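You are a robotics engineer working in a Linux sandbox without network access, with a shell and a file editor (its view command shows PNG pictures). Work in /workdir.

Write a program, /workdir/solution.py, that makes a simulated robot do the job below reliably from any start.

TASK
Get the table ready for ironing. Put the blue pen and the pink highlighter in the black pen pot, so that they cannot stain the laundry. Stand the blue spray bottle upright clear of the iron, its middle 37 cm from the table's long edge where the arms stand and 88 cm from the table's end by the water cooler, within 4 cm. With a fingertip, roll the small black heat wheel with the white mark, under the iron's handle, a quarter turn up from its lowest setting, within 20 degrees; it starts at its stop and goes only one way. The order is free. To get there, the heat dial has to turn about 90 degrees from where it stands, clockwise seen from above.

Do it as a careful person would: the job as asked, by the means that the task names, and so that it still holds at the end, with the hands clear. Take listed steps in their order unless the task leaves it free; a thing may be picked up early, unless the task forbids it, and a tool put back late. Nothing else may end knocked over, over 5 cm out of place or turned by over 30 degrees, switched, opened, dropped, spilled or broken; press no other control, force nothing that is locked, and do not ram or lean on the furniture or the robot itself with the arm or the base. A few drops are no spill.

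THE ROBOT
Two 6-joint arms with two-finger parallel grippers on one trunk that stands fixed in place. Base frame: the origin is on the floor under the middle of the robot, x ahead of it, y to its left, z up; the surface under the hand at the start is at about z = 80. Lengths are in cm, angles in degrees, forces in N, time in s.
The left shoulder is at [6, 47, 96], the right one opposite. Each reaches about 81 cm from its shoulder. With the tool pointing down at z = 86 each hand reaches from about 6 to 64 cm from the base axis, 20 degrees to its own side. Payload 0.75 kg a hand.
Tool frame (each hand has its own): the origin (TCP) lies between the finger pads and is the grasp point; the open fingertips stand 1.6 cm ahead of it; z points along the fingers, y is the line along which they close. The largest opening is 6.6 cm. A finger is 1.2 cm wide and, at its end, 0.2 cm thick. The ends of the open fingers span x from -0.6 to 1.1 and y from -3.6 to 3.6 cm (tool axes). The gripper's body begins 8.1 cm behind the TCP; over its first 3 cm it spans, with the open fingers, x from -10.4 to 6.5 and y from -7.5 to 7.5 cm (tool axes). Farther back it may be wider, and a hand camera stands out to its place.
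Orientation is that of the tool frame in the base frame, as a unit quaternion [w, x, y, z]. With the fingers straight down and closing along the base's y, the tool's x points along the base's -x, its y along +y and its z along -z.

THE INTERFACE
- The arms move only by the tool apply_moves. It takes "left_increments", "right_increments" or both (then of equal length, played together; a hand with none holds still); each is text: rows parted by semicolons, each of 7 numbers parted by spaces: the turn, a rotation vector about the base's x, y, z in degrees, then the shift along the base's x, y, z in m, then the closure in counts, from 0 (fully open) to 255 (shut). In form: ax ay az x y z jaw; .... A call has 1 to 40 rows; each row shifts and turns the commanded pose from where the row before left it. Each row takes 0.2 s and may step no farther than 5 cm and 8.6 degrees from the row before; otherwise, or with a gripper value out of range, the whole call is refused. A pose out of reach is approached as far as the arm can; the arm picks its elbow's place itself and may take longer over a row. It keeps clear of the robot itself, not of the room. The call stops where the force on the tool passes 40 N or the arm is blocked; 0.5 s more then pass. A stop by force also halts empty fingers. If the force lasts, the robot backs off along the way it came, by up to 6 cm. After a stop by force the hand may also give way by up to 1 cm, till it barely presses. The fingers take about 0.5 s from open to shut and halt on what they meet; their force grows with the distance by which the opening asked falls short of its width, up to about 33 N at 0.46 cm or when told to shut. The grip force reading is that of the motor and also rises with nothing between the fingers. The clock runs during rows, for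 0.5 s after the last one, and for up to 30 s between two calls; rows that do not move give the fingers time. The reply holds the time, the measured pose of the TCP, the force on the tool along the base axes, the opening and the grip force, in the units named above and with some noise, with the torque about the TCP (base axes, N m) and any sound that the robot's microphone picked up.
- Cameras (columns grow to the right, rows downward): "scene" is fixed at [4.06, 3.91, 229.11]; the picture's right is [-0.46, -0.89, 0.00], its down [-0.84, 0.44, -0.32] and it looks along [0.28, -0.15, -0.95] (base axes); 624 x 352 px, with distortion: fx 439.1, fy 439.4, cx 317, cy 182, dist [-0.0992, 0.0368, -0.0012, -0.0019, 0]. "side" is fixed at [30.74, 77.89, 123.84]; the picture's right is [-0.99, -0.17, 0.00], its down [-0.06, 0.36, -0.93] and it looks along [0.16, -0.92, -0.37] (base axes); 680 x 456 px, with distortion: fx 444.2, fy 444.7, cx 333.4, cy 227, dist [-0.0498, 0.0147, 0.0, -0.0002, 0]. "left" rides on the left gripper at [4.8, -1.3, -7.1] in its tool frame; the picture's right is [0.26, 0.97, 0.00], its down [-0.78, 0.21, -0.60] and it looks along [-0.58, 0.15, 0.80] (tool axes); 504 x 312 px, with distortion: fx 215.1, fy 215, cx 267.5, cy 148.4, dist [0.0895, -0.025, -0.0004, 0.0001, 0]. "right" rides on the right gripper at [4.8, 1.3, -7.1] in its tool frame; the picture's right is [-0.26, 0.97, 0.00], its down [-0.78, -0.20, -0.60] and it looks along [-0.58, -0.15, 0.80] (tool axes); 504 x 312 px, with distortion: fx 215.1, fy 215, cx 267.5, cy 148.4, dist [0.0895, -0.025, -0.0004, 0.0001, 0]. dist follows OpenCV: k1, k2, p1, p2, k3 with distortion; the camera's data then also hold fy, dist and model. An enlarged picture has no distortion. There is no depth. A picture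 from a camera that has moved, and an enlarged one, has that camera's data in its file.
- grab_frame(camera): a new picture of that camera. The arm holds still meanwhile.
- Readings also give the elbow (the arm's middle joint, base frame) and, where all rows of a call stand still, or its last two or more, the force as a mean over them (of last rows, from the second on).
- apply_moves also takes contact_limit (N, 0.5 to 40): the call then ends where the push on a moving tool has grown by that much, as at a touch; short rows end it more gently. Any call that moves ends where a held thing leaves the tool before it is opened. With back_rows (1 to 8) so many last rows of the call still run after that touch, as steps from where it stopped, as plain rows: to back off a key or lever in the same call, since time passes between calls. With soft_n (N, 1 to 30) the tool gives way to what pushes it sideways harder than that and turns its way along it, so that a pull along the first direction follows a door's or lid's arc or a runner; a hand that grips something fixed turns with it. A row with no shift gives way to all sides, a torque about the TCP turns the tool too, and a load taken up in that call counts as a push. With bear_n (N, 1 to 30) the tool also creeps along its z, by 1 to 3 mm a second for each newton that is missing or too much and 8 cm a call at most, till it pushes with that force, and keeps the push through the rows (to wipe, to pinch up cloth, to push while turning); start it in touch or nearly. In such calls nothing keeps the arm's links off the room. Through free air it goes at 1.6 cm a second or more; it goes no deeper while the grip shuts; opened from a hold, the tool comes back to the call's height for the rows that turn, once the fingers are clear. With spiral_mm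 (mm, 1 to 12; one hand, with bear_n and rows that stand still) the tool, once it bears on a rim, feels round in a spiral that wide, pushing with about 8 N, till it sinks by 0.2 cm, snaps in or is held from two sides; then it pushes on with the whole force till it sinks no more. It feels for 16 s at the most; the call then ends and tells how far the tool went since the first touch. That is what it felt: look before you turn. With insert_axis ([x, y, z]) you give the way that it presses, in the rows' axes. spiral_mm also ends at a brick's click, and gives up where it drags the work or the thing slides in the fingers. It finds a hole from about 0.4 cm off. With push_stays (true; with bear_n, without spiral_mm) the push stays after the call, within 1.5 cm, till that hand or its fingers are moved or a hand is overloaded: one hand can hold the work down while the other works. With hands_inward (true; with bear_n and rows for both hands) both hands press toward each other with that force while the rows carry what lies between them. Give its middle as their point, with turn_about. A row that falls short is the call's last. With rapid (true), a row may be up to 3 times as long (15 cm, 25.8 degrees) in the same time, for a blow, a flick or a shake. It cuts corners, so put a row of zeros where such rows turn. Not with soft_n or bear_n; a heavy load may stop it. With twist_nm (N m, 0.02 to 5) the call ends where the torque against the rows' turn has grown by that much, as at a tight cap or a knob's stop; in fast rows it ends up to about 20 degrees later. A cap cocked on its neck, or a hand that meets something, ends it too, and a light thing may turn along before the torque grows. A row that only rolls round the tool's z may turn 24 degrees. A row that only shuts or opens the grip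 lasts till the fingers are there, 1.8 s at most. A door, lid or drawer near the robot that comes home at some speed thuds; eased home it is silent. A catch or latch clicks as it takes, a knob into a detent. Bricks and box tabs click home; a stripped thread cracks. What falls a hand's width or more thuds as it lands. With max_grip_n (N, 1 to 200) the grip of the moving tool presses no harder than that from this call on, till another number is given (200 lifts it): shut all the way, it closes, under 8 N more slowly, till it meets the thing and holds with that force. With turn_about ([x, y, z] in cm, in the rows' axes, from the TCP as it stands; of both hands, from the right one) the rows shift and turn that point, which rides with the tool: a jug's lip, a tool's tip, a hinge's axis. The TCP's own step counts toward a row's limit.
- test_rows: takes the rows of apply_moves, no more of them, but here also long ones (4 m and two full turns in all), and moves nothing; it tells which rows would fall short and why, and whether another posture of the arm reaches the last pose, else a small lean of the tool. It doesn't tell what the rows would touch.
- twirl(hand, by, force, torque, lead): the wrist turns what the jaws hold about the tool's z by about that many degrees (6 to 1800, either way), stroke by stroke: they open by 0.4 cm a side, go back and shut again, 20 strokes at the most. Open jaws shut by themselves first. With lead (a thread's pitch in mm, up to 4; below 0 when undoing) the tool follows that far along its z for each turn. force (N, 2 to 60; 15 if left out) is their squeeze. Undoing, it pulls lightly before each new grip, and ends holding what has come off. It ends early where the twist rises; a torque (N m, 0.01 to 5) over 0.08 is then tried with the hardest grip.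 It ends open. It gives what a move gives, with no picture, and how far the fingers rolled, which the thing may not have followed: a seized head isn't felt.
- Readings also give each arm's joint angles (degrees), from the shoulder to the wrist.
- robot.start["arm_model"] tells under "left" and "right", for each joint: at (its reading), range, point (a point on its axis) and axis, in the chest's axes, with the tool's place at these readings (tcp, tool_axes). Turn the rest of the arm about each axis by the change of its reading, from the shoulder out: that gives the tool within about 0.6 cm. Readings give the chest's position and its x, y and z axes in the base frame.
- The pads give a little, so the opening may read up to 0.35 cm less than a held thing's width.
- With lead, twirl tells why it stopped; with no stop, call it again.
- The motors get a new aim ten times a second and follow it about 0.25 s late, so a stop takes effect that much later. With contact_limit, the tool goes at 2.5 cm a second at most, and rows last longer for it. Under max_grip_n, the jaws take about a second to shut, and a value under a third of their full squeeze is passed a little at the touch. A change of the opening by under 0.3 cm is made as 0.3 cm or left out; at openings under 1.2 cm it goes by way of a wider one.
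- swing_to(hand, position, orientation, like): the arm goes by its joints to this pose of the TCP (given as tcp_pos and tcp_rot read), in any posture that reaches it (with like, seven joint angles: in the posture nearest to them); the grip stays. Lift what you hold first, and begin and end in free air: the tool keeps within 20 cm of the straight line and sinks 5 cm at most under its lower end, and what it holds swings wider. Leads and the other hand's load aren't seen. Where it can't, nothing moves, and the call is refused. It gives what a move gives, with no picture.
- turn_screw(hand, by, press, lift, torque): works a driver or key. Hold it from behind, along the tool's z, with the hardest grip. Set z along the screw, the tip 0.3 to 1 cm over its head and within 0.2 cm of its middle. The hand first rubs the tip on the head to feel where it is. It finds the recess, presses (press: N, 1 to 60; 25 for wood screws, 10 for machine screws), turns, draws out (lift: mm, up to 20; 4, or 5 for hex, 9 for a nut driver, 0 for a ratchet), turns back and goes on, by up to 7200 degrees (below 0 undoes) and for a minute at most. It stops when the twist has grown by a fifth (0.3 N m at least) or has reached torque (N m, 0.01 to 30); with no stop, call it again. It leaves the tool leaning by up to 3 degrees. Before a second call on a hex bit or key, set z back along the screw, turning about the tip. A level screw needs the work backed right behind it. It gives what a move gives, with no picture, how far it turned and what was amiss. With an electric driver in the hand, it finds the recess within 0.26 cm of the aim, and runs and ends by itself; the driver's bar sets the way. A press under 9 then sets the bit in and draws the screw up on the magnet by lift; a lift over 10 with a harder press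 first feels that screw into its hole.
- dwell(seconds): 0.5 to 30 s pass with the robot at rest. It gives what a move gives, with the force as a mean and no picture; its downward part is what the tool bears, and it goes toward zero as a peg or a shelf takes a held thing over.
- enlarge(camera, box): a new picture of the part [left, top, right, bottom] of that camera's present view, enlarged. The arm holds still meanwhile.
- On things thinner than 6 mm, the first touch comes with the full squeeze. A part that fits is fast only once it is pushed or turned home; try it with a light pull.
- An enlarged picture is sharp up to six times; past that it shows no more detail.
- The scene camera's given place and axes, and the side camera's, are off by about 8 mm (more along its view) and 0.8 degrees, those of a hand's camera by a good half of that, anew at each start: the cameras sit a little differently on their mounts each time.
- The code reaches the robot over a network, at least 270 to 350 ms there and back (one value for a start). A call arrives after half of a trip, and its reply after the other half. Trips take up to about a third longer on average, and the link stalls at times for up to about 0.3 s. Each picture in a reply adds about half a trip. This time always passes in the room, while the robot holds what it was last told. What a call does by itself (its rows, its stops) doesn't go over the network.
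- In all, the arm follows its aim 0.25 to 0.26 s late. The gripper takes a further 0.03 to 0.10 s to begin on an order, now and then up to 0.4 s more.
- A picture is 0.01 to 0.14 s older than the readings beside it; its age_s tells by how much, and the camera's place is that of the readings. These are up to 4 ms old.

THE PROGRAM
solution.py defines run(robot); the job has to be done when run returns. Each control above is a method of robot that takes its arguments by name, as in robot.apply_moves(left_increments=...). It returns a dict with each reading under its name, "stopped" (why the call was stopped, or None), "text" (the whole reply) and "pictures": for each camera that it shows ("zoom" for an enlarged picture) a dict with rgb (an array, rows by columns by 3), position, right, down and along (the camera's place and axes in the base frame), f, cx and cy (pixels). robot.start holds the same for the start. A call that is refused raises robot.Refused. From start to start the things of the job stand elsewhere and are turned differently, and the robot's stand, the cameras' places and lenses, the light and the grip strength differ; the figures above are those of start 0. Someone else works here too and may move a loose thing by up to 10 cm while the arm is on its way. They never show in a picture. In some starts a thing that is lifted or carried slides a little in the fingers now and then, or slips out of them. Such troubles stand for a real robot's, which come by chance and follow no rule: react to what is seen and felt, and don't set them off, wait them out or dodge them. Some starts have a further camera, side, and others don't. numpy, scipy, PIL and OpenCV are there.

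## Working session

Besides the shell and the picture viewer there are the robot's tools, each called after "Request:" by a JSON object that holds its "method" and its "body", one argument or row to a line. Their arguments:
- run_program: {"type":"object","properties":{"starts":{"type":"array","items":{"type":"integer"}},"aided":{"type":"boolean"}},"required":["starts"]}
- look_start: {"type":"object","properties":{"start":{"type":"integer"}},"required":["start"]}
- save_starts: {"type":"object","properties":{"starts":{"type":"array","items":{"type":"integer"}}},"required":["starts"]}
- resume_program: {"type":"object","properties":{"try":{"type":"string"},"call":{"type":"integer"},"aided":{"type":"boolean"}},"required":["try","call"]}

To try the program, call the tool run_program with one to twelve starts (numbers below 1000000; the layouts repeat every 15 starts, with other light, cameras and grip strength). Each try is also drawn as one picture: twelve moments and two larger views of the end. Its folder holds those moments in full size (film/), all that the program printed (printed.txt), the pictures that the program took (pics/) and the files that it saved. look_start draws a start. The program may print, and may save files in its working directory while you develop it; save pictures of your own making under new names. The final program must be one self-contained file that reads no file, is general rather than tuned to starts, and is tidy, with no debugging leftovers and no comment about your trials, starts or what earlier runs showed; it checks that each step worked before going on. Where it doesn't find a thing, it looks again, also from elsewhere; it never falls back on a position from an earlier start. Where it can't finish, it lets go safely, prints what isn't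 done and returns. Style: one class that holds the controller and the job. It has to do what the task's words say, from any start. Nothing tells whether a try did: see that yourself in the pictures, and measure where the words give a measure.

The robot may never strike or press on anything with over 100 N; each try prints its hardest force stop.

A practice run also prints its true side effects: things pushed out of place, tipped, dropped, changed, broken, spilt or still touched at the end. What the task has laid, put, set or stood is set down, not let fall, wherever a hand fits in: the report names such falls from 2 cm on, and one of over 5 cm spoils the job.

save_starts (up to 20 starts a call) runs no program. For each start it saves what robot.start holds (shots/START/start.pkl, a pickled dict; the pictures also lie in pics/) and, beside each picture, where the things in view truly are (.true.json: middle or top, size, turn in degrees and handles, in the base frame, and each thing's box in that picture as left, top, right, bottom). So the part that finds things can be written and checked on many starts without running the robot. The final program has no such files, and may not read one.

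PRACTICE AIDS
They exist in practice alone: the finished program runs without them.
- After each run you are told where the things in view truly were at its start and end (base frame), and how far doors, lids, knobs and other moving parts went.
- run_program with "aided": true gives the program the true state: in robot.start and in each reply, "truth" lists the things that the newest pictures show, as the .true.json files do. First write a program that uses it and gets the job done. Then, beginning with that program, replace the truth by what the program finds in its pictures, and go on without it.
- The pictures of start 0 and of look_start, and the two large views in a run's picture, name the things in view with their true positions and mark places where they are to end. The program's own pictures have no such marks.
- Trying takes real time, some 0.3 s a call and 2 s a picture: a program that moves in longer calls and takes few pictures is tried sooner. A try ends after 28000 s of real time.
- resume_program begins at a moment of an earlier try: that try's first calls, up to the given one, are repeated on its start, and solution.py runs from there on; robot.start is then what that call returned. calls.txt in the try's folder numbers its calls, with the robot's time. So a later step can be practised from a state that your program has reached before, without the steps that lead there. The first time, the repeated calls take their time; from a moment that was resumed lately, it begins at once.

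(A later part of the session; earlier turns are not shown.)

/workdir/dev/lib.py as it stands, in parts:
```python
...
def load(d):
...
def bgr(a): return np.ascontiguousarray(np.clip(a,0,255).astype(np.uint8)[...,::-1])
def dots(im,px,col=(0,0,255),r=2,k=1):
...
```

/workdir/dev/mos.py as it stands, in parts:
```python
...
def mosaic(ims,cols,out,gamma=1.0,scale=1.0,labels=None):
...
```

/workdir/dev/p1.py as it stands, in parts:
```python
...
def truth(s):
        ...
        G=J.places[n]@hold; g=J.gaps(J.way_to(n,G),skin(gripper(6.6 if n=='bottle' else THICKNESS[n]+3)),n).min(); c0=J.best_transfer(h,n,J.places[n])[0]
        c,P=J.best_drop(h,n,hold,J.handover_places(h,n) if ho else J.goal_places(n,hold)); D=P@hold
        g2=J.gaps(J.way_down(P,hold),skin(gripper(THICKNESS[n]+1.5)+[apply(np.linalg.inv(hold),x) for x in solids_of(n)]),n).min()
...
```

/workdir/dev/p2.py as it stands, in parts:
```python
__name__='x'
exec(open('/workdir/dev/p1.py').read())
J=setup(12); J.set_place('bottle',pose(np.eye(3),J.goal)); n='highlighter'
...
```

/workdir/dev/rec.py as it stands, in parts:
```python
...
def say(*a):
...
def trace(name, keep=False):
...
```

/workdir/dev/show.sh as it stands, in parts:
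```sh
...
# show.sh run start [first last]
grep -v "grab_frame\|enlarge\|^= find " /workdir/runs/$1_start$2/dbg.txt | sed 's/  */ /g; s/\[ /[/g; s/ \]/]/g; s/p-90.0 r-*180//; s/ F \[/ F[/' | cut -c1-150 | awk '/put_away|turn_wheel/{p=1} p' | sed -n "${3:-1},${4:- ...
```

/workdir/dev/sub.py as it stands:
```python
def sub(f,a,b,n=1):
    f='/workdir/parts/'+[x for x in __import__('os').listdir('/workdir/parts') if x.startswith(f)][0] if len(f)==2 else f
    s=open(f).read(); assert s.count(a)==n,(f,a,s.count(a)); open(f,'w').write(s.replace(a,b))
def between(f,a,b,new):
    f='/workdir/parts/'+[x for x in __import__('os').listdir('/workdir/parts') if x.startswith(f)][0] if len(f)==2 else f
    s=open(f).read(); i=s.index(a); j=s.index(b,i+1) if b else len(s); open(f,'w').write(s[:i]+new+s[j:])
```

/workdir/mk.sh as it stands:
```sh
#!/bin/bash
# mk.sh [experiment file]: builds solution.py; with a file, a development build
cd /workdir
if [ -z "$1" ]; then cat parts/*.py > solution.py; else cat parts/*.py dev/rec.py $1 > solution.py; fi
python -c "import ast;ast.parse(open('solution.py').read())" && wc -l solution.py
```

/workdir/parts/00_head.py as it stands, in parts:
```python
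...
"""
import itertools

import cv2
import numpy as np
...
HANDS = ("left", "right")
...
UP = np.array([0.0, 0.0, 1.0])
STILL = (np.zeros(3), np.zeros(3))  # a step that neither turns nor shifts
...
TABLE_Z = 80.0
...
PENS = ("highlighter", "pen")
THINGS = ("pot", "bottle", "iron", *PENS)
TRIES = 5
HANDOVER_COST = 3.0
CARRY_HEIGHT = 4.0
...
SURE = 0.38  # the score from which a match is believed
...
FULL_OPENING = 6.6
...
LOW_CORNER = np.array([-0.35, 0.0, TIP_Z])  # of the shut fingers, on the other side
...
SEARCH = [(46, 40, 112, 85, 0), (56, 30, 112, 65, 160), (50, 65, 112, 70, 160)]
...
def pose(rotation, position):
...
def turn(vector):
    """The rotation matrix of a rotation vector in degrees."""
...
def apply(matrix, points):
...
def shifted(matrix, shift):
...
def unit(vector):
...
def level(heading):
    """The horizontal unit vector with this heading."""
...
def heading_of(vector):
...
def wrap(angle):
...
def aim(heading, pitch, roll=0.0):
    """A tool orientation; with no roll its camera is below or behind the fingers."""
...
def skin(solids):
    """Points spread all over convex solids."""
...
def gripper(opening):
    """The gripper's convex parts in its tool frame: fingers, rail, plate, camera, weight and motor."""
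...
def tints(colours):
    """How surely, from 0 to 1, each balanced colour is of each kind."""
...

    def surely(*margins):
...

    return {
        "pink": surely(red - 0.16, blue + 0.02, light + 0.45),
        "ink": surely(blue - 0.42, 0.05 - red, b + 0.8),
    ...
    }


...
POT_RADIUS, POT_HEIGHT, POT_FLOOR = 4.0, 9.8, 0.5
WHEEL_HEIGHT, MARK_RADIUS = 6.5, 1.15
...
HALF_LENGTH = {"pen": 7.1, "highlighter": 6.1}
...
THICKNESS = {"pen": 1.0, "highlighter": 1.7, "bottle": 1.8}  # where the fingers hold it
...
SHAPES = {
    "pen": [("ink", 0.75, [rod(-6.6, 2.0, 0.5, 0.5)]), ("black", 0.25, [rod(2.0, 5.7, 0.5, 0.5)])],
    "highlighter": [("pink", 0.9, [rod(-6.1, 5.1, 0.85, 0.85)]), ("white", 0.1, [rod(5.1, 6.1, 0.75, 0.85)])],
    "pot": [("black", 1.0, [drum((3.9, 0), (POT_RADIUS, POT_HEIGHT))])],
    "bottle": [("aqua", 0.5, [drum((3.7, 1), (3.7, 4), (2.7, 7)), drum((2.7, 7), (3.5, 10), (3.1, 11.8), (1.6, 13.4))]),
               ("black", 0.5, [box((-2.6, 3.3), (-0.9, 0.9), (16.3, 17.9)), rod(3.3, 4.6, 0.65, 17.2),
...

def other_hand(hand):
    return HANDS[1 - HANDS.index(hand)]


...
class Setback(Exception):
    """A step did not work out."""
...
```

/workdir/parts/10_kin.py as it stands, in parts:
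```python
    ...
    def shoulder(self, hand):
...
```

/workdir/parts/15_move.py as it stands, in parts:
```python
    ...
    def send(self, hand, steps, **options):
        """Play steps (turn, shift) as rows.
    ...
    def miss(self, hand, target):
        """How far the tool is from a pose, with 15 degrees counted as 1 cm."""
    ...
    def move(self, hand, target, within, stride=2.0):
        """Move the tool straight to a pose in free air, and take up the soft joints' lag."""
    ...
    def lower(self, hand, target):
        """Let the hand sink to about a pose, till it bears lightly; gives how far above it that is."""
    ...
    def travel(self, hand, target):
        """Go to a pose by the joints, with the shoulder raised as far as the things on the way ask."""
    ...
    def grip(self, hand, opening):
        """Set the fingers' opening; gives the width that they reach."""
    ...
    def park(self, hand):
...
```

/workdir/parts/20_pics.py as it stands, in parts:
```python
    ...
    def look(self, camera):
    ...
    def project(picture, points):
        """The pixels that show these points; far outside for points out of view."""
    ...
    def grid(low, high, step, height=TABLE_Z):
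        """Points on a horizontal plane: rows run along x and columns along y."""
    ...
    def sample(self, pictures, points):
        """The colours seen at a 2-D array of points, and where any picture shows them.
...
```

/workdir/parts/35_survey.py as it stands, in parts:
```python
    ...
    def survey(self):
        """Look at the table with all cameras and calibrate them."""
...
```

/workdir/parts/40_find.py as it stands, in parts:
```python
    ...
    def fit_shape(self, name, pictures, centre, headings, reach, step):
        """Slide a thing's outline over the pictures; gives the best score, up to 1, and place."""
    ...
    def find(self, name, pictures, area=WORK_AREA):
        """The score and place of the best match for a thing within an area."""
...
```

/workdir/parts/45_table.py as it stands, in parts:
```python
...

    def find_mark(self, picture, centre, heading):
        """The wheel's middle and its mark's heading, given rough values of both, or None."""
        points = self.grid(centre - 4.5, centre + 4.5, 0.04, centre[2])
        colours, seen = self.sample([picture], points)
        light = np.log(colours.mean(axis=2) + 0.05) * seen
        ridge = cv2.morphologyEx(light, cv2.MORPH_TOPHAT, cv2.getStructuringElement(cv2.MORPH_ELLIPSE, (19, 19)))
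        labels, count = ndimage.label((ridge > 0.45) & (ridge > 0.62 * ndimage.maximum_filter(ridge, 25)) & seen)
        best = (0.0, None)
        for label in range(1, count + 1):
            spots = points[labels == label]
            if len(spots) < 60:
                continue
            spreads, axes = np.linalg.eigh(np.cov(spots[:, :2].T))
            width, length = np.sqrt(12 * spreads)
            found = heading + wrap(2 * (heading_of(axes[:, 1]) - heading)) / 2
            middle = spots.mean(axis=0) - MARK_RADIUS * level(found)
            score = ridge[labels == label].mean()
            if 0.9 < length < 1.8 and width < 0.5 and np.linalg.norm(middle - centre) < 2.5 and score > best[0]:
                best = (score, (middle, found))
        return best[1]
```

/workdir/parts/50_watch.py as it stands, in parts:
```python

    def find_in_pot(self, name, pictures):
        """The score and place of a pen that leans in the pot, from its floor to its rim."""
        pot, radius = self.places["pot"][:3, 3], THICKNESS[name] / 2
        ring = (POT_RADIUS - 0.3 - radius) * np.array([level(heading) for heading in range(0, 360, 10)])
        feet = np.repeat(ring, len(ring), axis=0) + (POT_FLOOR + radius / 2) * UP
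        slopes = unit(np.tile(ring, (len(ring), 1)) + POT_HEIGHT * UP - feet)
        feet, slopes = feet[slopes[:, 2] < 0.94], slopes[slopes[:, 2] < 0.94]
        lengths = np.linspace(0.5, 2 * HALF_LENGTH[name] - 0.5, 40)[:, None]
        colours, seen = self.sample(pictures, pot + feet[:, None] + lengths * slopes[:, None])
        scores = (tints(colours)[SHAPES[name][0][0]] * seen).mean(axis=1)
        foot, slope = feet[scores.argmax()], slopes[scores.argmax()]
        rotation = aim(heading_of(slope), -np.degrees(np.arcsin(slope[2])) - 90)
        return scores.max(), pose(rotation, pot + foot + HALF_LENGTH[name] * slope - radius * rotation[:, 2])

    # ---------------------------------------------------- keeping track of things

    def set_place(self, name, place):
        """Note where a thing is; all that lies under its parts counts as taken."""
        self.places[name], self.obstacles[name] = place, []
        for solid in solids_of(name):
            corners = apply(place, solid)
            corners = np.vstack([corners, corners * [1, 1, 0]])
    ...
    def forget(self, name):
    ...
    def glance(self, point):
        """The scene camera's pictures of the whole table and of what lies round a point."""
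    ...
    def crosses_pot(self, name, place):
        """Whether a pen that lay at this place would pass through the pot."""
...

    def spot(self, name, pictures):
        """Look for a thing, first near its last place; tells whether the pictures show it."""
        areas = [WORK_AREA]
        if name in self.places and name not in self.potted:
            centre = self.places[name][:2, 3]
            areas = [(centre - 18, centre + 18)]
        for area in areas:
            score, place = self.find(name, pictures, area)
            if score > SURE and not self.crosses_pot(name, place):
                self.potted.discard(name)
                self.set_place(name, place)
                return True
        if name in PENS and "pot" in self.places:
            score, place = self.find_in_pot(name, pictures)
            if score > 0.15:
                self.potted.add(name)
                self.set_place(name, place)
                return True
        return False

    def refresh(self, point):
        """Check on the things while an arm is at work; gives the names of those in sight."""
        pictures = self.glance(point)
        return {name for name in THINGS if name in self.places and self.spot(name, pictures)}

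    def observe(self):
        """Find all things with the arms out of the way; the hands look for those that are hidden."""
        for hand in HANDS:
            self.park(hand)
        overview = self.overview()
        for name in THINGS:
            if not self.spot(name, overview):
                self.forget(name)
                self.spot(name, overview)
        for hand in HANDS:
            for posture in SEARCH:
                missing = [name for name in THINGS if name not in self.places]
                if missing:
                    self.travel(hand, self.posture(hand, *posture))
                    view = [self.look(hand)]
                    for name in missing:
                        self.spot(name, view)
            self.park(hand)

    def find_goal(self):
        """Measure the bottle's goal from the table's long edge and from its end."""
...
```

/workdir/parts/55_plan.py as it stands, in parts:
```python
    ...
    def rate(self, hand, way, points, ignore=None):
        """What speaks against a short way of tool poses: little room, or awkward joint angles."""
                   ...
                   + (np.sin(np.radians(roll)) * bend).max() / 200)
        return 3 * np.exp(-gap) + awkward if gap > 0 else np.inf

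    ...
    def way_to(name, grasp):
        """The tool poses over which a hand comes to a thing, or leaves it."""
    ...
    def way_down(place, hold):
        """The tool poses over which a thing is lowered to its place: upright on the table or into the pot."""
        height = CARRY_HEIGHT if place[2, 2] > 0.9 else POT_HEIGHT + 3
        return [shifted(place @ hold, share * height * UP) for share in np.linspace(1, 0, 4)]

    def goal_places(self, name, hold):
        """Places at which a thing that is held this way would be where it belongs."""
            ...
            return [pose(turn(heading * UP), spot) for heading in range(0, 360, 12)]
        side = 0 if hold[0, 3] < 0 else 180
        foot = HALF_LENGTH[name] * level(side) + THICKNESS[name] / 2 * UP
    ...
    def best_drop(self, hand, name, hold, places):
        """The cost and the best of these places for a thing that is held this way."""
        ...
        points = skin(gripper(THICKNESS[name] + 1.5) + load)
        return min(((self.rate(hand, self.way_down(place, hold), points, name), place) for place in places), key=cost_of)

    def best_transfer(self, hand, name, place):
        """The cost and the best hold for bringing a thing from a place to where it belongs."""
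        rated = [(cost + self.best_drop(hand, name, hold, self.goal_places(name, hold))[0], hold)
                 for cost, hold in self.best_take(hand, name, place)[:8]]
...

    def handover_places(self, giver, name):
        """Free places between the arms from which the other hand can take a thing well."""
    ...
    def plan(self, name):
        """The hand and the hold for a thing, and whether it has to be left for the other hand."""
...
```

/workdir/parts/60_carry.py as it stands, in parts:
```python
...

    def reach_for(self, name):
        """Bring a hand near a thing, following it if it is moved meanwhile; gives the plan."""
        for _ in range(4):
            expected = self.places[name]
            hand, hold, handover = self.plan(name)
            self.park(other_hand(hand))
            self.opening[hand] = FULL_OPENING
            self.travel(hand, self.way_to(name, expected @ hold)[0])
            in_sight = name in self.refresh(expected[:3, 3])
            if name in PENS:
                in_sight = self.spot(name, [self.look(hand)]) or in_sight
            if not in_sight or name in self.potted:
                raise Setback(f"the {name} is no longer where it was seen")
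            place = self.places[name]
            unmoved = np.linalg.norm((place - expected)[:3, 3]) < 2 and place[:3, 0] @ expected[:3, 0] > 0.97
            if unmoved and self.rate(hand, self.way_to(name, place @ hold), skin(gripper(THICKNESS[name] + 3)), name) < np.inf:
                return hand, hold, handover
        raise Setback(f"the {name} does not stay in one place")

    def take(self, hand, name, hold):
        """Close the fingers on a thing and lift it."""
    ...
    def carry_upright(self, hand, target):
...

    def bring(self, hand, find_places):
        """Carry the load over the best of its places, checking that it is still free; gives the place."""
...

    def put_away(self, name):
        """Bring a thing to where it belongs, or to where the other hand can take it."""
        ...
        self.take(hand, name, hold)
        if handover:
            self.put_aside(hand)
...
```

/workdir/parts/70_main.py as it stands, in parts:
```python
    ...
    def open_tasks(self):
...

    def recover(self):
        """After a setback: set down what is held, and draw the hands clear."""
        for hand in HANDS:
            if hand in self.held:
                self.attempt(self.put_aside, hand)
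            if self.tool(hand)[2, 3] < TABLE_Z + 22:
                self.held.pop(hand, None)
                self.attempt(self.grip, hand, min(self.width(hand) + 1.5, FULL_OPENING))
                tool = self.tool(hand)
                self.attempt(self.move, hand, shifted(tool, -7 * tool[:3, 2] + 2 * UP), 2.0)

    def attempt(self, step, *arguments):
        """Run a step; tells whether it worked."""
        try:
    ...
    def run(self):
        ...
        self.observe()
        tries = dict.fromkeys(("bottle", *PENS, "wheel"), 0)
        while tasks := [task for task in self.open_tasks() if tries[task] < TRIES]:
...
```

```bash
cd /workdir && sed 's/  */ /g; s/\[ /[/g; s/ \]/]/g; s/p-90.0 r-*180//; s/\[pic:scene, pic:scene.*pic:scene ..6\]/OV/; s/\[pic:scene, pic:scene\]/GL/' runs/011_start3/dbg.txt | grep -v "grab_frame\|enlarge\|~ in hand\|find iron\|find bottle" | awk '/#166 /{p=1} p' | cut -c1-135 | head -90
```

```text
 #166 t357 l rows33 <28.48 62.66 112.98 h124 p88.8 r89> F [13 8 10] w 1.5 0 q [-35 -15 93 3 103 -2] 
= find pot [pic:scene, pic:scene, pic:scene, pic:scene, pic:scene ..7] [[47.5 4.15], [83.5 40.15]] -> [0.59125334, <45.50 15.10 80.00 h
= find highlighter [pic:scene, pic:scene, pic:scene, pic:scene, pic:scene ..7] [[16. -52.], [84. 56.]] -> [0.869627, <34.00 9.10 80.00 
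= find pen [pic:scene, pic:scene, pic:scene, pic:scene, pic:scene ..7] [[28.6 0.8], [64.6 36.8]] -> [0.58749795, <46.60 18.70 80.00 h-1
= find_in_pot pen [pic:scene, pic:scene, pic:scene, pic:scene, pic:scene ..7] -> [0.96461093, <44.19 14.25 86.33 h65 p-34.3 r-180>] 0.0
> put_away highlighter 
= plan highlighter -> [left, <4.62 -0.00 1.62 h180 p70.0 r180>, False] 2.0s
> travel left <33.28 4.54 90.62 h81 p70.0 r180> 
 #174 t373 l rows35 <32.75 4.44 90.65 h83 p70.9 r-178> F [-14 27 -4] w 6.58 0 q [61 46 50 -7 100 -39] 
= find pot GL [[27.5 -2.9], [63.5 33.1]] -> [0.4334178, <45.15 13.70 80.00 h-180 >] 0.0s
= find highlighter GL [[16. -8.9], [52. 27.1]] -> [0.00, None] 0.0s
= find_in_pot highlighter GL -> [0.0, <46.33 16.08 86.36 h-55 p-20.2 r180>] 0.0s
= find pen GL [[16. -52.], [84. 56.]] -> [0.5616045, <46.60 18.70 80.00 h-129 >] 0.2s
= find_in_pot pen GL -> [0.7051282, <43.35 13.05 86.46 h65 p-32.7 r-180>] 0.0s
= find highlighter [pic:left] [[16. -8.9], [52. 27.1]] -> [0.46903113, <34.20 9.10 80.00 h81 >] 0.1s
> take left highlighter <4.62 -0.00 1.62 h180 p70.0 r180> 
 #178 t377 l rows4 <33.38 4.23 84.97 h79 p70.7 r179> F [2 -6 6] w 4.69 0 q [61 49 55 -8 92 -39] 
 #179 t378 l rows1 <33.46 4.50 84.41 h81 p70.0 r180> F [-6 9 2] w 4.69 0 q [61 50 55 -8 92 -38] 
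> lower left <33.48 4.54 81.62 h81 p70.0 r180> 
 #180 t382 l rows15 <33.50 4.54 81.69 h81 p69.7 r180> F [8 -16 11] w 4.71 1 q [61 52 56 -8 89 -38] 
 #181 t384 l rows5 <33.24 4.55 81.67 h82 p69.7 r-179> F [2 -7 10] w 1.47 33 q [61 52 56 -8 89 -38] 
 #182 t387 l rows9 <33.21 5.09 86.79 h86 p67.0 r-175> F [-3 3 -9] w 1.47 33 q [61 50 50 -8 100 -39] 
 #183 t388 l rows3 <33.48 4.53 89.79 h82 p69.4 r-179> F [0 2 -9] w 1.47 33 q [61 48 49 -8 101 -40] 
!! Setback: no place is found for the highlighter
> recover 
> travel left <33.92 -3.26 85.67 h-80 p69.7 r-179> 
 #184 t398 l rows36 <33.98 -3.54 88.52 h-87 p73.0 r174> F [3 -5 6] w 1.45 33 q [58 39 66 13 60 151] 
= find pot GL [[27.15 -4.3], [63.15 31.7]] -> [0.4566076, <45.60 15.65 80.00 h-180 >] 0.0s
= find pen GL [[16. -52.], [84. 56.]] -> [0.23767039, <46.85 19.15 80.00 h-128 >] 0.2s
= find_in_pot pen GL -> [0.5518876, <44.79 14.58 86.27 h65 p-35.2 r180>] 0.0s
> travel left <33.92 -3.26 85.67 h-80 p69.7 r-179> 
 #187 t402 l rows3 <34.03 -3.39 85.73 h-80 p69.7 r-179> F [0 2 4] w 1.45 34 q [58 38 74 14 50 150] 
= find pot GL [[27.6 -2.35], [63.6 33.65]] -> [0.42471135, <45.50 15.50 80.00 h-180 >] 0.0s
= find pen GL [[16. -52.], [84. 56.]] -> [0.3063192, <46.70 19.00 80.00 h-130 >] 0.2s
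= find_in_pot pen GL -> [0.5957179, <44.69 14.43 86.27 h65 p-35.2 r180>] 0.0s
= bring left <function IroningJob.put_aside.<locals>.<lambda> at 0x7f6c60 -> <34.63 -7.85 80.00 h-81 > 4.9s
> set_down left <34.63 -7.85 80.00 h-81 > 
> lower left <33.92 -3.26 81.67 h-80 p69.7 r-179> 
 #190 t410 l rows19 <33.95 -3.57 81.72 h-81 p69.1 r-179> F [3 -4 10] w 1.45 33 q [58 42 76 15 44 148] 
 #191 t412 l rows5 <34.27 -3.47 81.77 h-80 p68.9 r-179> F [2 1 8] w 3.12 0 q [57 42 76 15 44 148] 
 #192 t414 l rows7 <33.31 -1.61 85.44 h-83 p71.8 r178> F [9 -14 -7] w 3.17 0 q [57 36 78 14 50 149] 
 #193 t416 l rows4 <33.95 -1.60 88.24 h-80 p69.5 r-179> F [5 -8 -7] w 3.17 0 q [57 33 78 14 51 149] 
 #194 t417 l rows4 <33.77 -0.63 95.22 h-80 p69.0 r-179> F [-2 0 -10] w 3.17 0 q [56 27 75 13 59 150] 
 #195 t419 l rows5 <33.84 -0.56 95.37 h-79 p68.9 r-179> F [0 0 -8] w 4.66 0 q [56 27 75 13 60 151] 
 #196 t421 l rows5 <33.69 1.41 103.75 h-79 p68.9 r-179> F [-1 1 -9] w 4.66 0 q [55 22 67 12 72 152] 
> observe 
> travel left <28.11 62.50 112.00 h35 p90.0 r0> 
 #197 t427 l rows22 <29.13 62.85 114.38 h-122 p85.4 r-157> F [13 9 9] w 4.66 0 q [-36 -10 86 6 110 -3] 
= find pot [pic:scene, pic:scene, pic:scene, pic:scene, pic:scene ..7] [[27.5 -2.5], [63.5 33.5]] -> [0.5941067, <45.50 15.05 80.00 h-1
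= find highlighter [pic:scene, pic:scene, pic:scene, pic:scene, pic:scene ..7] [[16.63 -25.85], [52.63 10.15]] -> [0.8829019, <34.43 -8
= find pen [pic:scene, pic:scene, pic:scene, pic:scene, pic:scene ..7] [[16. -52.], [84. 56.]] -> [0.58798414, <46.60 18.80 80.00 h-129
= find_in_pot pen [pic:scene, pic:scene, pic:scene, pic:scene, pic:scene ..7] -> [0.961033, <44.19 14.20 86.33 h65 p-34.3 r-180>] 0.0s
> travel left <41.23 17.44 112.00 h-40 p85.0 r0> 
 #205 t438 l rows19 <40.25 17.60 111.97 h-37 p84.8 r3> F [-18 15 -15] w 4.66 0 q [40 17 55 3 103 -2] 
> travel left <28.11 62.50 112.00 h35 p90.0 r0> 
 #207 t444 l rows19 <29.15 62.19 112.01 h34 p89.8 r-0> F [13 8 8] w 4.66 0 q [-34 -15 94 4 101 -1] 
> put_away highlighter 
= plan highlighter -> [left, <4.62 -0.00 1.62 h180 p70.0 r180>, False] 2.0s
> travel left <33.83 -4.22 90.62 h-83 p70.0 r180> 
 #208 t453 l rows26 <32.82 -4.08 90.62 h-83 p72.1 r178> F [-6 12 2] w 6.56 0 q [59 37 66 12 61 153] 
= find pot GL [[27.5 -2.95], [63.5 33.05]] -> [0.48359397, <45.40 15.55 80.00 h-180 >] 0.0s
= find highlighter GL [[16.43 -26.8], [52.43 9.2]] -> [0.80663896, <34.38 -8.80 80.00 h-81 >] 0.2s
= find pen GL [[16. -52.], [84. 56.]] -> [0.27229846, <46.60 19.00 80.00 h-130 >] 0.2s
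= find_in_pot pen GL -> [0.5071232, <44.59 14.48 86.27 h65 p-35.2 r180>] 0.0s
= find highlighter [pic:left] [[16.38 -26.8], [52.38 9.2]] -> [0.4585624, <34.68 -9.55 80.00 h99 >] 0.1s
= plan highlighter -> [left, <-4.62 0.00 1.62 h0 p70.0 r180>, False] 0.4s
> travel left <33.96 -4.99 90.62 h-81 p70.0 r180> 
 #212 t458 l rows1 <33.64 -4.85 90.47 h-81 p70.5 r-180> F [-14 20 -1] w 6.56 0 q [59 38 65 12 60 153] 
= find pot GL [[27.4 -2.45], [63.4 33.55]] -> [0.46830794, <45.40 15.55 80.00 h-180 >] 0.0s
= find highlighter GL [[16.68 -27.55], [52.68 8.45]] -> [0.77227163, <34.43 -9.10 80.00 h-81 >] 0.2s
= find pen GL [[16. -52.], [84. 56.]] -> [0.2566825, <46.75 19.15 80.00 h-130 >] 0.2s
= find_in_pot pen GL -> [0.45537505, <44.59 14.48 86.27 h65 p-35.2 r180>] 0.0s
= find highlighter [pic:left] [[16.43 -27.1], [52.43 8.9]] -> [0.5230808, <34.38 -8.20 80.00 h-81 >] 0.1s
= plan highlighter -> [left, <4.62 -0.00 1.62 h180 p70.0 r180>, False] 0.4s
> travel left <33.66 -3.64 90.62 h-81 p70.0 r180> 
 #216 t463 l rows1 <33.88 -4.00 88.99 h-82 p71.5 r179> F [13 -23 -2] w 6.56 0 q [58 38 67 12 58 153] 
= find pot GL [[27.4 -2.45], [63.4 33.55]] -> [0.4532662, <45.50 15.50 80.00 h-180 >] 0.0s
= find highlighter GL [[16.38 -26.2], [52.38 9.8]] -> [0.7997655, <34.43 -9.05 80.00 h-81 >] 0.2s
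= find pen GL [[16. -52.], [84. 56.]] -> [0.26639947, <46.65 18.95 80.00 h-130 >] 0.2s
= find_in_pot pen GL -> [0.511852, <44.69 14.43 86.27 h65 p-35.2 r180>] 0.0s
= find highlighter [pic:left] [[16.43 -27.05], [52.43 8.95]] -> [0.43470046, <34.08 -5.55 80.00 h97 >] 0.1s
= plan highlighter -> [left, <-4.62 0.00 1.62 h0 p70.0 r180>, False] 0.4s
> travel left <33.48 -0.97 90.62 h-83 p70.0 r180> 
 #220 t467 l rows1 <33.73 -0.91 90.70 h-82 p69.7 r180> F [13 -20 0] w 6.56 0 q [56 31 78 14 54 147] 
= find pot GL [[27.5 -2.5], [63.5 33.5]] -> [0.48050088, <45.50 15.65 80.00 h-180 >] 0.0s
= find highlighter GL [[16.08 -23.55], [52.08 12.45]] -> [0.87711155, <34.43 -8.80 80.00 h-83 >] 0.2s
= find pen GL [[16. -52.], [84. 56.]] -> [0.24292652, <42.95 13.15 80.00 h-84 >] 0.2s
= find_in_pot pen GL -> [0.4631632, <44.69 14.58 86.27 h65 p-35.2 r180>] 0.0s
= find highlighter [pic:left] [[16.43 -26.8], [52.43 9.2]] -> [0.376296, <34.43 -8.55 80.00 h-83 >] 0.1s
= find_in_pot highlighter [pic:left] -> [0.0, <46.68 18.03 86.36 h-55 p-20.2 r180>] 0.0s
```

```bash
cd /workdir && cat > dev/v1.py <<'E'
exec(open('/workdir/dev/lib.py').read())
J=load('/workdir/runs/011_start3'); D=J.L['dbg']; ims=[]
def tintim(c,s,a,b): k=tints(c); return bgr(np.stack([k[a],k[b],~s],-1)*255)[::-1,::-1].copy()
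F=[x for x in D if x[0]=='find' and x[2][1][0]['camera']!='scene' and x[2][0] in PENS]
for x in F[:2]+F[2:3]+F[5:7]:
    p=x[2][1][0]; im=bgr(p['rgb']); im[~p['clear']]//=2; im[~p['clear'],2]+=60; P=x[4][1]
    if P is not None: dots(im,J.project(p,apply(P,[[-HALF_LENGTH[x[2][0]],0,.6],[HALF_LENGTH[x[2][0]],0,.6]])),(0,255,0))
    ims.append(cv2.resize(im,None,fx=.85,fy=.85))
F=[x for x in D if x[0]=='find_in_pot' and x[2][0]=='pen' and x[4][0]>.3]
for x in F[:1]+F[4:5]:
    c,s=J.sample(x[2][1],J.grid((35,0),(58,31),.087,85)); ims+=[bgr(c*170)[::-1,::-1].copy(),tintim(c,s,'black','ink')]
mosaic(ims,3,'v/a.png')
E
python dev/v1.py
```

```text
(no output)
```

View /workdir/v/a.png

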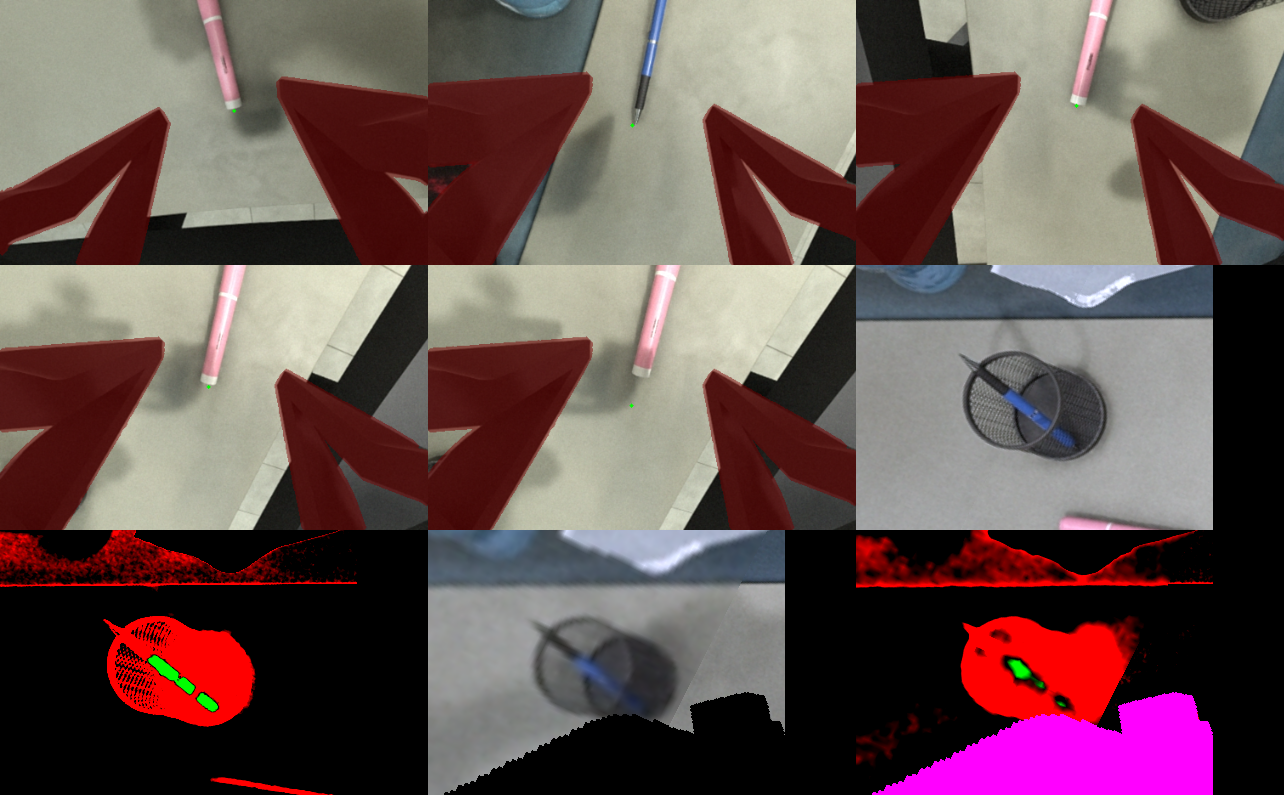

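```bash
cd /workdir && python - <<'E'
import sys; sys.path.insert(0,'dev')
from sub import *
sub('00','surely(red - 0.16, blue + 0.02, light + 0.45)','surely(red - 0.16, 0.9 - red, blue + 0.02, light + 0.9)')
between('50','    def find_in_pot','    # ----','''    def find_in_pot(self, name, pictures):
        """The length of a pen that shows in the pot, and its place as it leans from the floor to the rim."""
        pot, radius = self.places["pot"][:3, 3], THICKNESS[name] / 2
        inner = POT_RADIUS - 0.3 - radius
        kind, _, (solid,) = SHAPES[name][0]
        axis = np.linspace([solid[:, 0].min(), 0, radius], [solid[:, 0].max(), 0, radius], 40)
        places, doubts = [], []
        for heading, skew, side in itertools.product(range(0, 360, 8), range(-40, 41, 10), (0, 180)):
            foot = (POT_FLOOR + radius / 2) * UP - inner * level(heading + skew)
            slope = unit(POT_HEIGHT * UP + inner * level(heading - skew) - foot)
            rotation = aim(heading, -90 - np.degrees(np.arcsin(slope[2]))) @ turn(side * UP)
            places.append(pose(rotation, pot + foot + HALF_LENGTH[name] * slope - radius * rotation[:, 2]))
            doubts.append(abs(skew) / 100)
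        points = np.array([apply(place, axis) for place in places])
        colours, seen = self.sample(pictures, points)
        shown = tints(colours)[kind] * seen
        lengths = np.linalg.norm(np.cross(points[:, -1] - points[:, 0], unit(pictures[-1]["pose"][:3, 3] - pot)), axis=1)
        best = np.argmax((shown - 0.25 * seen).mean(axis=1) * lengths - doubts)
        return shown[best].mean() * lengths[best], places[best]

''')
between('50','    def spot','    def observe','''    def spot(self, name, pictures):
        """Look for a thing on the table, and for a pen also in the pot."""
        self.forget(name)
        score, place = self.find(name, pictures)
        if score > SURE and not self.crosses_pot(name, place):
            self.set_place(name, place)
        elif name in PENS and "pot" in self.places:
            length, place = self.find_in_pot(name, pictures)
            if length > 1.0:
                self.set_place(name, place)
                self.potted.add(name)

    def recheck(self, point):
        """Check on the things while an arm is at work; gives those that are seen in place and those that have moved."""
        pictures, still, moved = self.glance(point), set(), set()
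        for name in set(self.places) - self.potted:
            centre, heading = self.places[name][:3, 3], heading_of(self.places[name][:3, 0])
            here, _ = self.fit_shape(name, pictures, centre, [heading - 4, heading, heading + 4], 1.3, 0.15)
            score, place = self.find(name, pictures, (centre - 18, centre + 18))
            if score > max(SURE, here + 0.12) and not self.crosses_pot(name, place):
                self.set_place(name, place)
                moved.add(name)
            elif here > GLIMPSE:
                still.add(name)
        return still, moved

''')
between('50','    def observe','    def find_goal','''    def observe(self):
        """Find all things with the arms out of the way; the hands look for those that are hidden."""
        for hand in HANDS:
            self.park(hand)
        wanted = [name for name in THINGS if name not in [held for held, _ in self.held.values()]]
        overview = self.overview()
        for name in wanted:
            self.spot(name, overview)
        for hand in HANDS:
            for posture in SEARCH:
                missing = [name for name in wanted if name not in self.places]
                if missing and hand not in self.held:
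                    self.opening[hand] = FULL_OPENING
                    self.travel(hand, self.posture(hand, *posture))
                    view = [self.look(hand)]
                    for name in missing:
                        self.spot(name, view)
            self.park(hand)

''')
sub('00','''ROOMY =''','''GLIMPSE = 0.2  # the score that confirms a thing where it is expected
ROOMY =''')
sub('55','if gap > 0 else','if gap > -0.5 else')
between('60','    def reach_for','    def take','''    def reach_for(self, name):
        """Bring a hand near a thing and make sure that it is still there; gives the plan."""
        hand, hold, handover = self.plan(name)
        place = self.places[name]
        self.opening[hand] = FULL_OPENING
        self.travel(hand, self.way_to(name, place @ hold)[0])
        still, moved = self.recheck(place[:3, 3])
        if name in PENS and not moved:
            score, seen = self.fit_shape(name, [self.look(hand)], place[:3, 3], [heading_of(place[:3, 0])], 6.0, 0.1)
            along, across, _ = apply(np.linalg.inv(place), seen[:3, 3])
            if score > GLIMPSE and abs(along) < 2.5 and abs(across) < 1.8:
                self.set_place(name, shifted(place, across * place[:3, 1]))
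                still.add(name)
        if moved or name not in still:
            raise Setback(f"the {min(moved, default=name)} is no longer where it was seen")
        return hand, hold, handover

''')
between('60','    def bring','    def put_away','''    def bring(self, hand, places):
        """Carry the load over the best of its places and check that nothing has moved meanwhile; gives the place."""
        name, hold = self.held[hand]
        for _ in range(4):
            cost, place = self.best_drop(hand, name, hold, places())
            if cost == np.inf:
                break
            above = self.way_down(place, hold)[0]
            if name == "bottle":
                self.carry_upright(hand, above)
            else:
                self.travel(hand, above)
            still, moved = self.recheck(place[:3, 3])
            if in_pot(place) and "pot" not in still:
                self.observe()
            elif not moved and self.miss(hand, above) < 4:
                return place
        raise Setback(f"no place is found for the {name}")

    def set_down(self, hand, find_places):
        """Lower the load at one of its places till it stands, let go and draw the hand clear."""
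        name, hold = self.held[hand]
        blocked = []

        def places():
            return [place for place in find_places(hand, name, hold)
                    if all(np.linalg.norm(place[:3, 3] - spot) > 1.2 for spot in blocked)]

        while True:
            place = self.bring(hand, places)
            way = self.way_down(place, hold)
            self.move(hand, way[0], 0.35 if in_pot(place) else 0.7)
            if self.lower(hand, way[-1]) < 1.8:
                break
            blocked.append(place[:3, 3])
            self.move(hand, way[0], 1.2)
            if len(blocked) > 2:
                raise Setback(f"something is in the way of the {name}")
        del self.held[hand]
        self.set_place(name, place)
        self.grip(hand, FULL_OPENING if name == "bottle" else THICKNESS[name] + 1.5)
        self.withdraw(hand)

    def withdraw(self, hand):
        """Draw the hand away from its work: upward if it points down, else backward first."""
        tool = self.tool(hand)
        back = UP if tool[2, 2] < -0.8 else 0.4 * UP - tool[:3, 2]
        self.move(hand, shifted(tool, 6 * back), 2.0, stride=1.0)

''')
between('60','        if handover:',None,'''        self.set_down(hand, self.handover_places if handover else self.goal_places)
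''')
sub('55','def goal_places(self, name, hold):','def goal_places(self, hand, name, hold):')
sub('55','self.goal_places(name, hold)','self.goal_places(hand, name, hold)')
sub('55','def handover_places(self, giver, name):','def handover_places(self, giver, name, hold=None):')
sub('55','CARRY_HEIGHT if place[2, 2] > 0.9 else POT_HEIGHT + 3','POT_HEIGHT + 3 if in_pot(place) else CARRY_HEIGHT')
sub('55','for place in places), key=cost_of)','for place in places),\n                   key=cost_of, default=(np.inf, None))')
sub('55','''        side = 0 if hold''','''        if "pot" not in self.places:
            return []
        side = 0 if hold''')
sub('00','def other_hand','''def in_pot(place):
    """Only in the pot does a thing stand tilted."""
    return place[2, 2] < 0.9


def other_hand''')
between('70','    def recover','    def attempt','''    def recover(self):
        """After a setback: set down what is held, and draw the hands clear."""
        for hand in HANDS:
            if hand in self.held and self.attempt(self.set_down, hand, self.handover_places):
                continue
            if hand in self.held:
                self.attempt(self.lower, hand, shifted(self.tool(hand), -25 * UP))
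                self.held.pop(hand, None)
            if self.tool(hand)[2, 3] < TABLE_Z + 22:
                self.attempt(self.grip, hand, min(self.width(hand) + 1.5, FULL_OPENING))
                self.attempt(self.withdraw, hand)

''')
between('70','        tries = dict','        left =','''        tries, failures = Counter(), Counter()
        while tasks := [task for task in self.open_tasks() if tries[task] < TRIES]:
            task = min(tasks, key=lambda task: failures[task] // 2)
            tries[task] += 1
            if not (self.attempt(self.turn_wheel) if task == "wheel" else self.attempt(self.put_away, task)):
                failures[task] += 1
                self.recover()
            self.attempt(self.observe)
''')
sub('00','TRIES = 5','TRIES = 7')
sub('00','import itertools\n','import itertools\nfrom collections import Counter\n')
sub('/workdir/dev/p1.py','J.goal_places(n,hold)','J.goal_places(h,n,hold)')
between('45','    def find_mark',None,'''    def find_mark(self, picture, centre, heading):
        """The wheel's middle and its mark's heading, given rough values of both, or None."""
        points = self.grid(centre - 4.5, centre + 4.5, 0.04, centre[2])
        colours, seen = self.sample([picture], points)
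        light = np.log(colours.mean(axis=2) + 0.05) * seen
        ridge = cv2.morphologyEx(light, cv2.MORPH_TOPHAT, cv2.getStructuringElement(cv2.MORPH_ELLIPSE, (19, 19)))
        labels, count = ndimage.label((ridge > 0.45) & (ridge > 0.62 * ndimage.maximum_filter(ridge, 25)) & seen)
        best = (0.0, None)
        for label in range(1, count + 1):
            spots = points[labels == label]
            if len(spots) < 60:
                continue
            spreads, axes = np.linalg.eigh(np.cov(spots[:, :2].T))
            width, length = np.sqrt(12 * spreads)
            for found in heading_of(axes[:, 1]), heading_of(-axes[:, 1]):
                middle = spots.mean(axis=0) - MARK_RADIUS * level(found)
                off = np.linalg.norm(middle - centre)
                score = ridge[labels == label].mean() / (2 + off + abs(wrap(found - heading)) / 60)
                if 0.9 < length < 1.8 and width < 0.5 and off < 2.5 and score > best[0]:
                    best = (score, (middle, found))
        return best[1]
''')
E
cat > parts/65_wheel.py <<'E'

    # --------------------------------------------------------- the heat wheel

    def plan_wheel(self, centre):
        """The hand and its orientation for reaching in under the iron's handle from the side."""
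        options, iron = [], self.places["iron"]
        for hand, skew, roll in itertools.product(HANDS, range(-24, 25, 8), (-165, 165)):
            across = iron[:3, 1] * np.sign(iron[:3, 1] @ (centre - self.shoulder(hand)))
            rotation = aim(heading_of(across) + skew, 38, roll)
            way = [self.fingertip_at(centre - back * rotation[:, 2], rotation) for back in (12, 6, 1)]
            options.append((self.rate(hand, way, skin(gripper(0)), "iron") + abs(skew) / 60, hand, rotation))
        cost, hand, rotation = min(options, key=cost_of)
        if cost == np.inf:
            raise Setback("no hand can reach the heat wheel")
        return hand, rotation

    @staticmethod
    def fingertip_at(point, rotation):
        return pose(rotation, point - rotation @ LOW_CORNER)
E
cat > dev/e6.py <<'E'
for n in ('lower',): trace(n)
for n in ('find_mark','plan_wheel'): trace(n,True)
def experiment(j):
    j.survey(); j.observe()
    iron=j.places['iron']; c=iron[:3,3]+WHEEL_HEIGHT*UP; m=heading_of(iron[:3,0])
    h,R=j.plan_wheel(c); hd=heading_of(R[:,2]); j.opening[h]=0
    j.travel(h,j.fingertip_at(c-12*R[:,2],R)); j.move(h,j.fingertip_at(c-5*R[:,2],R),.7)
    c,m=j.find_mark(j.look(h),c,m); m0=m
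    def st(tag):
        t=apply(j.tool(h),LOW_CORNER); say(tag,'tip r %.2f a %.0f z %.2f'%(np.linalg.norm((t-c)[:2]),heading_of(t-c)%360,t[2]),'turned %.0f'%wrap(m0-m),'true %.0f'%(j.robot.truth['wheel'][5]*10),'c',c,'iron',j.robot.truth.get('iron'))
        return t
    a=hd+180+35
    j.move(h,j.fingertip_at(c+1.2*level(a)+1.5*UP,R),.25)
    c,m=j.find_mark(j.look(h),c,m); st('above')
    j.move(h,j.fingertip_at(c+1.2*level(a)+1.5*UP,R),.25)
    j.lower(h,j.fingertip_at(c+1.2*level(a),R))
    for k in range(6):
        c,m=j.find_mark(j.look(h),c,m) or (c,m); t=st('on')
        left=90-wrap(m0-m)
        if left<4: break
        a=heading_of(t-c); step=min(left,30); path=[t]+[c+1.25*level(a-step*s) for s in (.33,.67,1)]
        j.send(h,[(np.zeros(3),(q-p)*[1,1,0]) for p,q in zip(path,path[1:])]+[STILL]*2,bear_n=4,insert_axis=[0,0,-1])
    j.move(h,shifted(j.tool(h),1.5*UP),.7); c,m=j.find_mark(j.look(h),c,m) or (c,m); st('lifted')
    j.withdraw(h)
E
./mk.sh dev/e6.py
```

```text
1265 solution.py
```

Request:
{"method": "run_program", "body": {
  "starts": [2,5],
  "aided": true
}}

```text
start 2: the program ran to its end; ended at 123 s after 52 calls; force stops 0; side effects: none; picture: runs/012_start2/film.png
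truly, at the start (base frame, cm): heat dial middle [69.0, -21.0, 86.3], turned to 0.0 degrees (shut 0.0, open 210.0); pen middle [48.3, 34.1, 80.5], turned 100.0 degrees; pen pot middle [42.4, 8.4, 84.9], turned 173.0 degrees; highlighter middle [31.9, -21.3, 80.8], turned -103.0 degrees; blue spray bottle middle [51.0, -5.0, 86.9], turned -90.0 degrees; packing table top [84.0, 17.0, 80.0], turned -90.0 degrees; strip of tape middle [36.5, -79.8, 80.0], turned -90.0 degrees; strip of tape middle [42.5, -79.8, 80.0], turned -90.0 degrees; trigger middle [51.0, -1.5, 94.3], turned to -0.0 degrees (shut 0.0, open 20.0); spray head middle [51.0, -3.9, 89.5], turned -90.0 degrees; strip of tape middle [48.5, -79.8, 80.0], turned -90.0 degrees; creased handkerchief middle [65.8, -61.3, 80.1], its own corners [[51.8, -48.6, 80.1], [52.8, -73.4, 80.2], [78.2, -73.1, 80.1], [77.3, -48.2, 80.1]], 100% lying open
truly, at the end (base frame, cm): heat dial middle [69.0, -21.0, 86.3], turned to 0.0 degrees (shut 0.0, open 210.0); pen middle [48.3, 34.1, 80.5], turned 100.0 degrees; pen pot middle [42.4, 8.4, 84.9], turned 173.0 degrees; highlighter middle [31.9, -21.3, 80.8], turned -103.0 degrees; blue spray bottle middle [51.0, -5.0, 86.9], turned -90.0 degrees; packing table top [84.0, 17.0, 80.0], turned -90.0 degrees; black iron middle [69.0, -23.3, 87.0], turned 90.0 degrees; spray head middle [51.0, -3.9, 89.5], turned -90.0 degrees; trigger middle [51.0, -1.5, 94.3], turned to -0.0 degrees (shut 0.0, open 20.0); pack of narrow bags middle [83.8, 1.9, 80.9], its own corners [[58.3, 21.2, 80.2], [61.5, -4.1, 80.8], [111.0, -13.9, 80.4], [112.3, -0.7, 80.6]], 100% lying open; yellow iron cord middle [91.8, -38.4, 81.0]; iron rest middle [99.2, -21.0, 80.4], turned 14.0 degrees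; pack of wide bags middle [93.1, 11.2, 80.7], its own corners [[70.3, 22.8, 80.5], [69.8, 0.2, 80.4], [114.5, -0.3, 84.2], [114.7, 22.2, 84.1]], 100% lying open; creased handkerchief middle [65.8, -61.3, 80.1], its own corners [[51.8, -48.6, 80.1], [52.8, -73.4, 80.2], [78.2, -73.1, 80.1], [77.3, -48.2, 80.1]], 100% lying open
truly, parts that move: heat dial turns from 0 (shut) to 210 (open) degrees: 0 at the start, 0 to 0 on the way, 0 at the end; trigger turns from 0 (shut) to 20 (open) degrees: -0 at the start, -0 to -0 on the way, -0 at the end
Traceback (most recent call last):
  File "solution.py", line 1239, in run
    try: experiment(job)
         ~~~~~~~~~~^^^^^
  File "solution.py", line 1255, in experiment
    c,m=j.find_mark(j.look(h),c,m); st('above')
    ^^^
TypeError: cannot unpack non-iterable NoneType object

start 5: the program ran to its end; ended at 120 s after 53 calls; force stops 0; side effects: none; picture: runs/012_start5/film.png
truly, at the start (base frame, cm): heat dial middle [74.0, -26.0, 86.3], turned to 0.0 degrees (shut 0.0, open 210.0); pen middle [37.7, 16.8, 80.5], turned 22.0 degrees; pen pot middle [48.1, 4.1, 84.9], turned -78.0 degrees; highlighter middle [40.7, -25.3, 80.8], turned 51.0 degrees; blue spray bottle middle [56.0, -10.0, 86.9], turned -90.0 degrees; packing table top [89.0, 12.0, 80.0], turned -90.0 degrees; strip of tape middle [41.5, -84.8, 80.0], turned -90.0 degrees; strip of tape middle [47.5, -84.8, 80.0], turned -90.0 degrees; trigger middle [56.0, -6.5, 94.3], turned to -0.0 degrees (shut 0.0, open 20.0); spray head middle [56.0, -8.9, 89.5], turned -90.0 degrees; strip of tape middle [53.5, -84.8, 80.0], turned -90.0 degrees
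truly, at the end (base frame, cm): heat dial middle [74.0, -26.0, 86.3], turned to 0.0 degrees (shut 0.0, open 210.0); pen middle [37.7, 16.8, 80.5], turned 22.0 degrees; pen pot middle [48.1, 4.1, 84.9], turned -78.0 degrees; highlighter middle [40.7, -25.3, 80.8], turned 51.0 degrees; blue spray bottle middle [56.0, -10.0, 86.9], turned -90.0 degrees; packing table top [89.0, 12.0, 80.0], turned -90.0 degrees; black iron middle [74.0, -28.3, 87.0], turned 90.0 degrees; spray head middle [56.0, -8.9, 89.5], turned -90.0 degrees; trigger middle [56.0, -6.5, 94.3], turned to -0.0 degrees (shut 0.0, open 20.0); pack of narrow bags middle [88.8, -3.1, 80.9], its own corners [[63.3, 16.2, 80.2], [66.5, -9.1, 80.8], [116.0, -18.9, 80.4], [117.3, -5.7, 80.6]], 100% lying open; yellow iron cord middle [96.8, -43.4, 81.0]; iron rest middle [104.2, -26.0, 80.4], turned 14.0 degrees; pack of wide bags middle [98.1, 6.2, 80.7], its own corners [[75.3, 17.8, 80.5], [74.8, -4.8, 80.4], [119.5, -5.3, 84.2], [119.7, 17.2, 84.1]], 100% lying open; creased handkerchief middle [70.8, -66.3, 80.1], its own corners [[56.8, -53.6, 80.1], [57.8, -78.4, 80.2], [83.2, -78.1, 80.1], [82.3, -53.2, 80.1]], 100% lying open
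truly, parts that move: heat dial turns from 0 (shut) to 210 (open) degrees: 0 at the start, 0 to 0 on the way, 0 at the end; trigger turns from 0 (shut) to 20 (open) degrees: -0 at the start, -0 to -0 on the way, -0 at the end
Traceback (most recent call last):
  File "solution.py", line 1239, in run
    try: experiment(job)
         ~~~~~~~~~~^^^^^
  File "solution.py", line 1255, in experiment
    c,m=j.find_mark(j.look(h),c,m); st('above')
    ^^^
TypeError: cannot unpack non-iterable NoneType object
```

```bash
cd /workdir && for s in 2 5; do sed 's/  */ /g; s/\[ /[/g; s/ \]/]/g' runs/012_start$s/dbg.txt | awk '/plan_wheel/{p=1} p' | grep -v "grab_frame\|find_mark\|moved wheel" | cut -c1-150; done
```

```text
= plan_wheel [69.25 -21.3 86.5] -> [right, [[0.59 -0.18 0.79]
 [-0.27 -0.96 -0.02]
 [0.76 -0.2 -0.62]]] 0.1s
 #48 t119 r rows28 <57.94 -21.29 95.26 h-2 p40.2 r-165> F [-10 -6 2] w 0.0 21 q [35 25 90 -54 36 -86] 
 #49 t121 r rows4 <64.07 -20.88 90.61 h-1 p38.5 r-166> F [-14 -7 2] w 0.0 21 q [32 38 78 -57 31 -87] 
 #51 t123 r rows2 <67.63 -21.85 89.11 h-2 p37.9 r-165> F [-15 -8 3] w 0.0 21 q [29 44 70 -54 30 -91] 
Traceback (most recent call last):
 File "solution.py", line 1239, in run
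 try: experiment(job)
 ~~~~~~~~~~^^^^^
 File "solution.py", line 1255, in experiment
TypeError: cannot unpack non-iterable NoneType object

= plan_wheel [74.05 -26.35 86.5] -> [right, [[0.58 -0.21 0.79]
 [-0.29 -0.96 -0.04]
 [0.76 -0.2 -0.62]]] 0.1s
 #48 t115 r rows32 <62.47 -25.86 94.65 h-4 p40.6 r-165> F [-17 -9 2] w 0.0 25 q [29 28 85 -51 31 -98] 
 #49 t116 r rows4 <69.05 -26.25 90.81 h-3 p38.2 r-165> F [-20 -9 3] w 0.0 26 q [25 41 71 -51 27 -101] 
 #51 t118 r rows2 <71.84 -26.37 89.24 h-2 p37.6 r-165> F [-22 -10 2] w 0.0 26 q [24 48 63 -48 27 -106] 
 #52 t119 r rows1 <72.00 -26.71 89.16 h-4 p37.9 r-165> F [-24 -10 2] w 0.0 26 q [23 48 62 -47 28 -106] 
Traceback (most recent call last):
 File "solution.py", line 1239, in run
 try: experiment(job)
 ~~~~~~~~~~^^^^^
 File "solution.py", line 1255, in experiment
TypeError: cannot unpack non-iterable NoneType object
```

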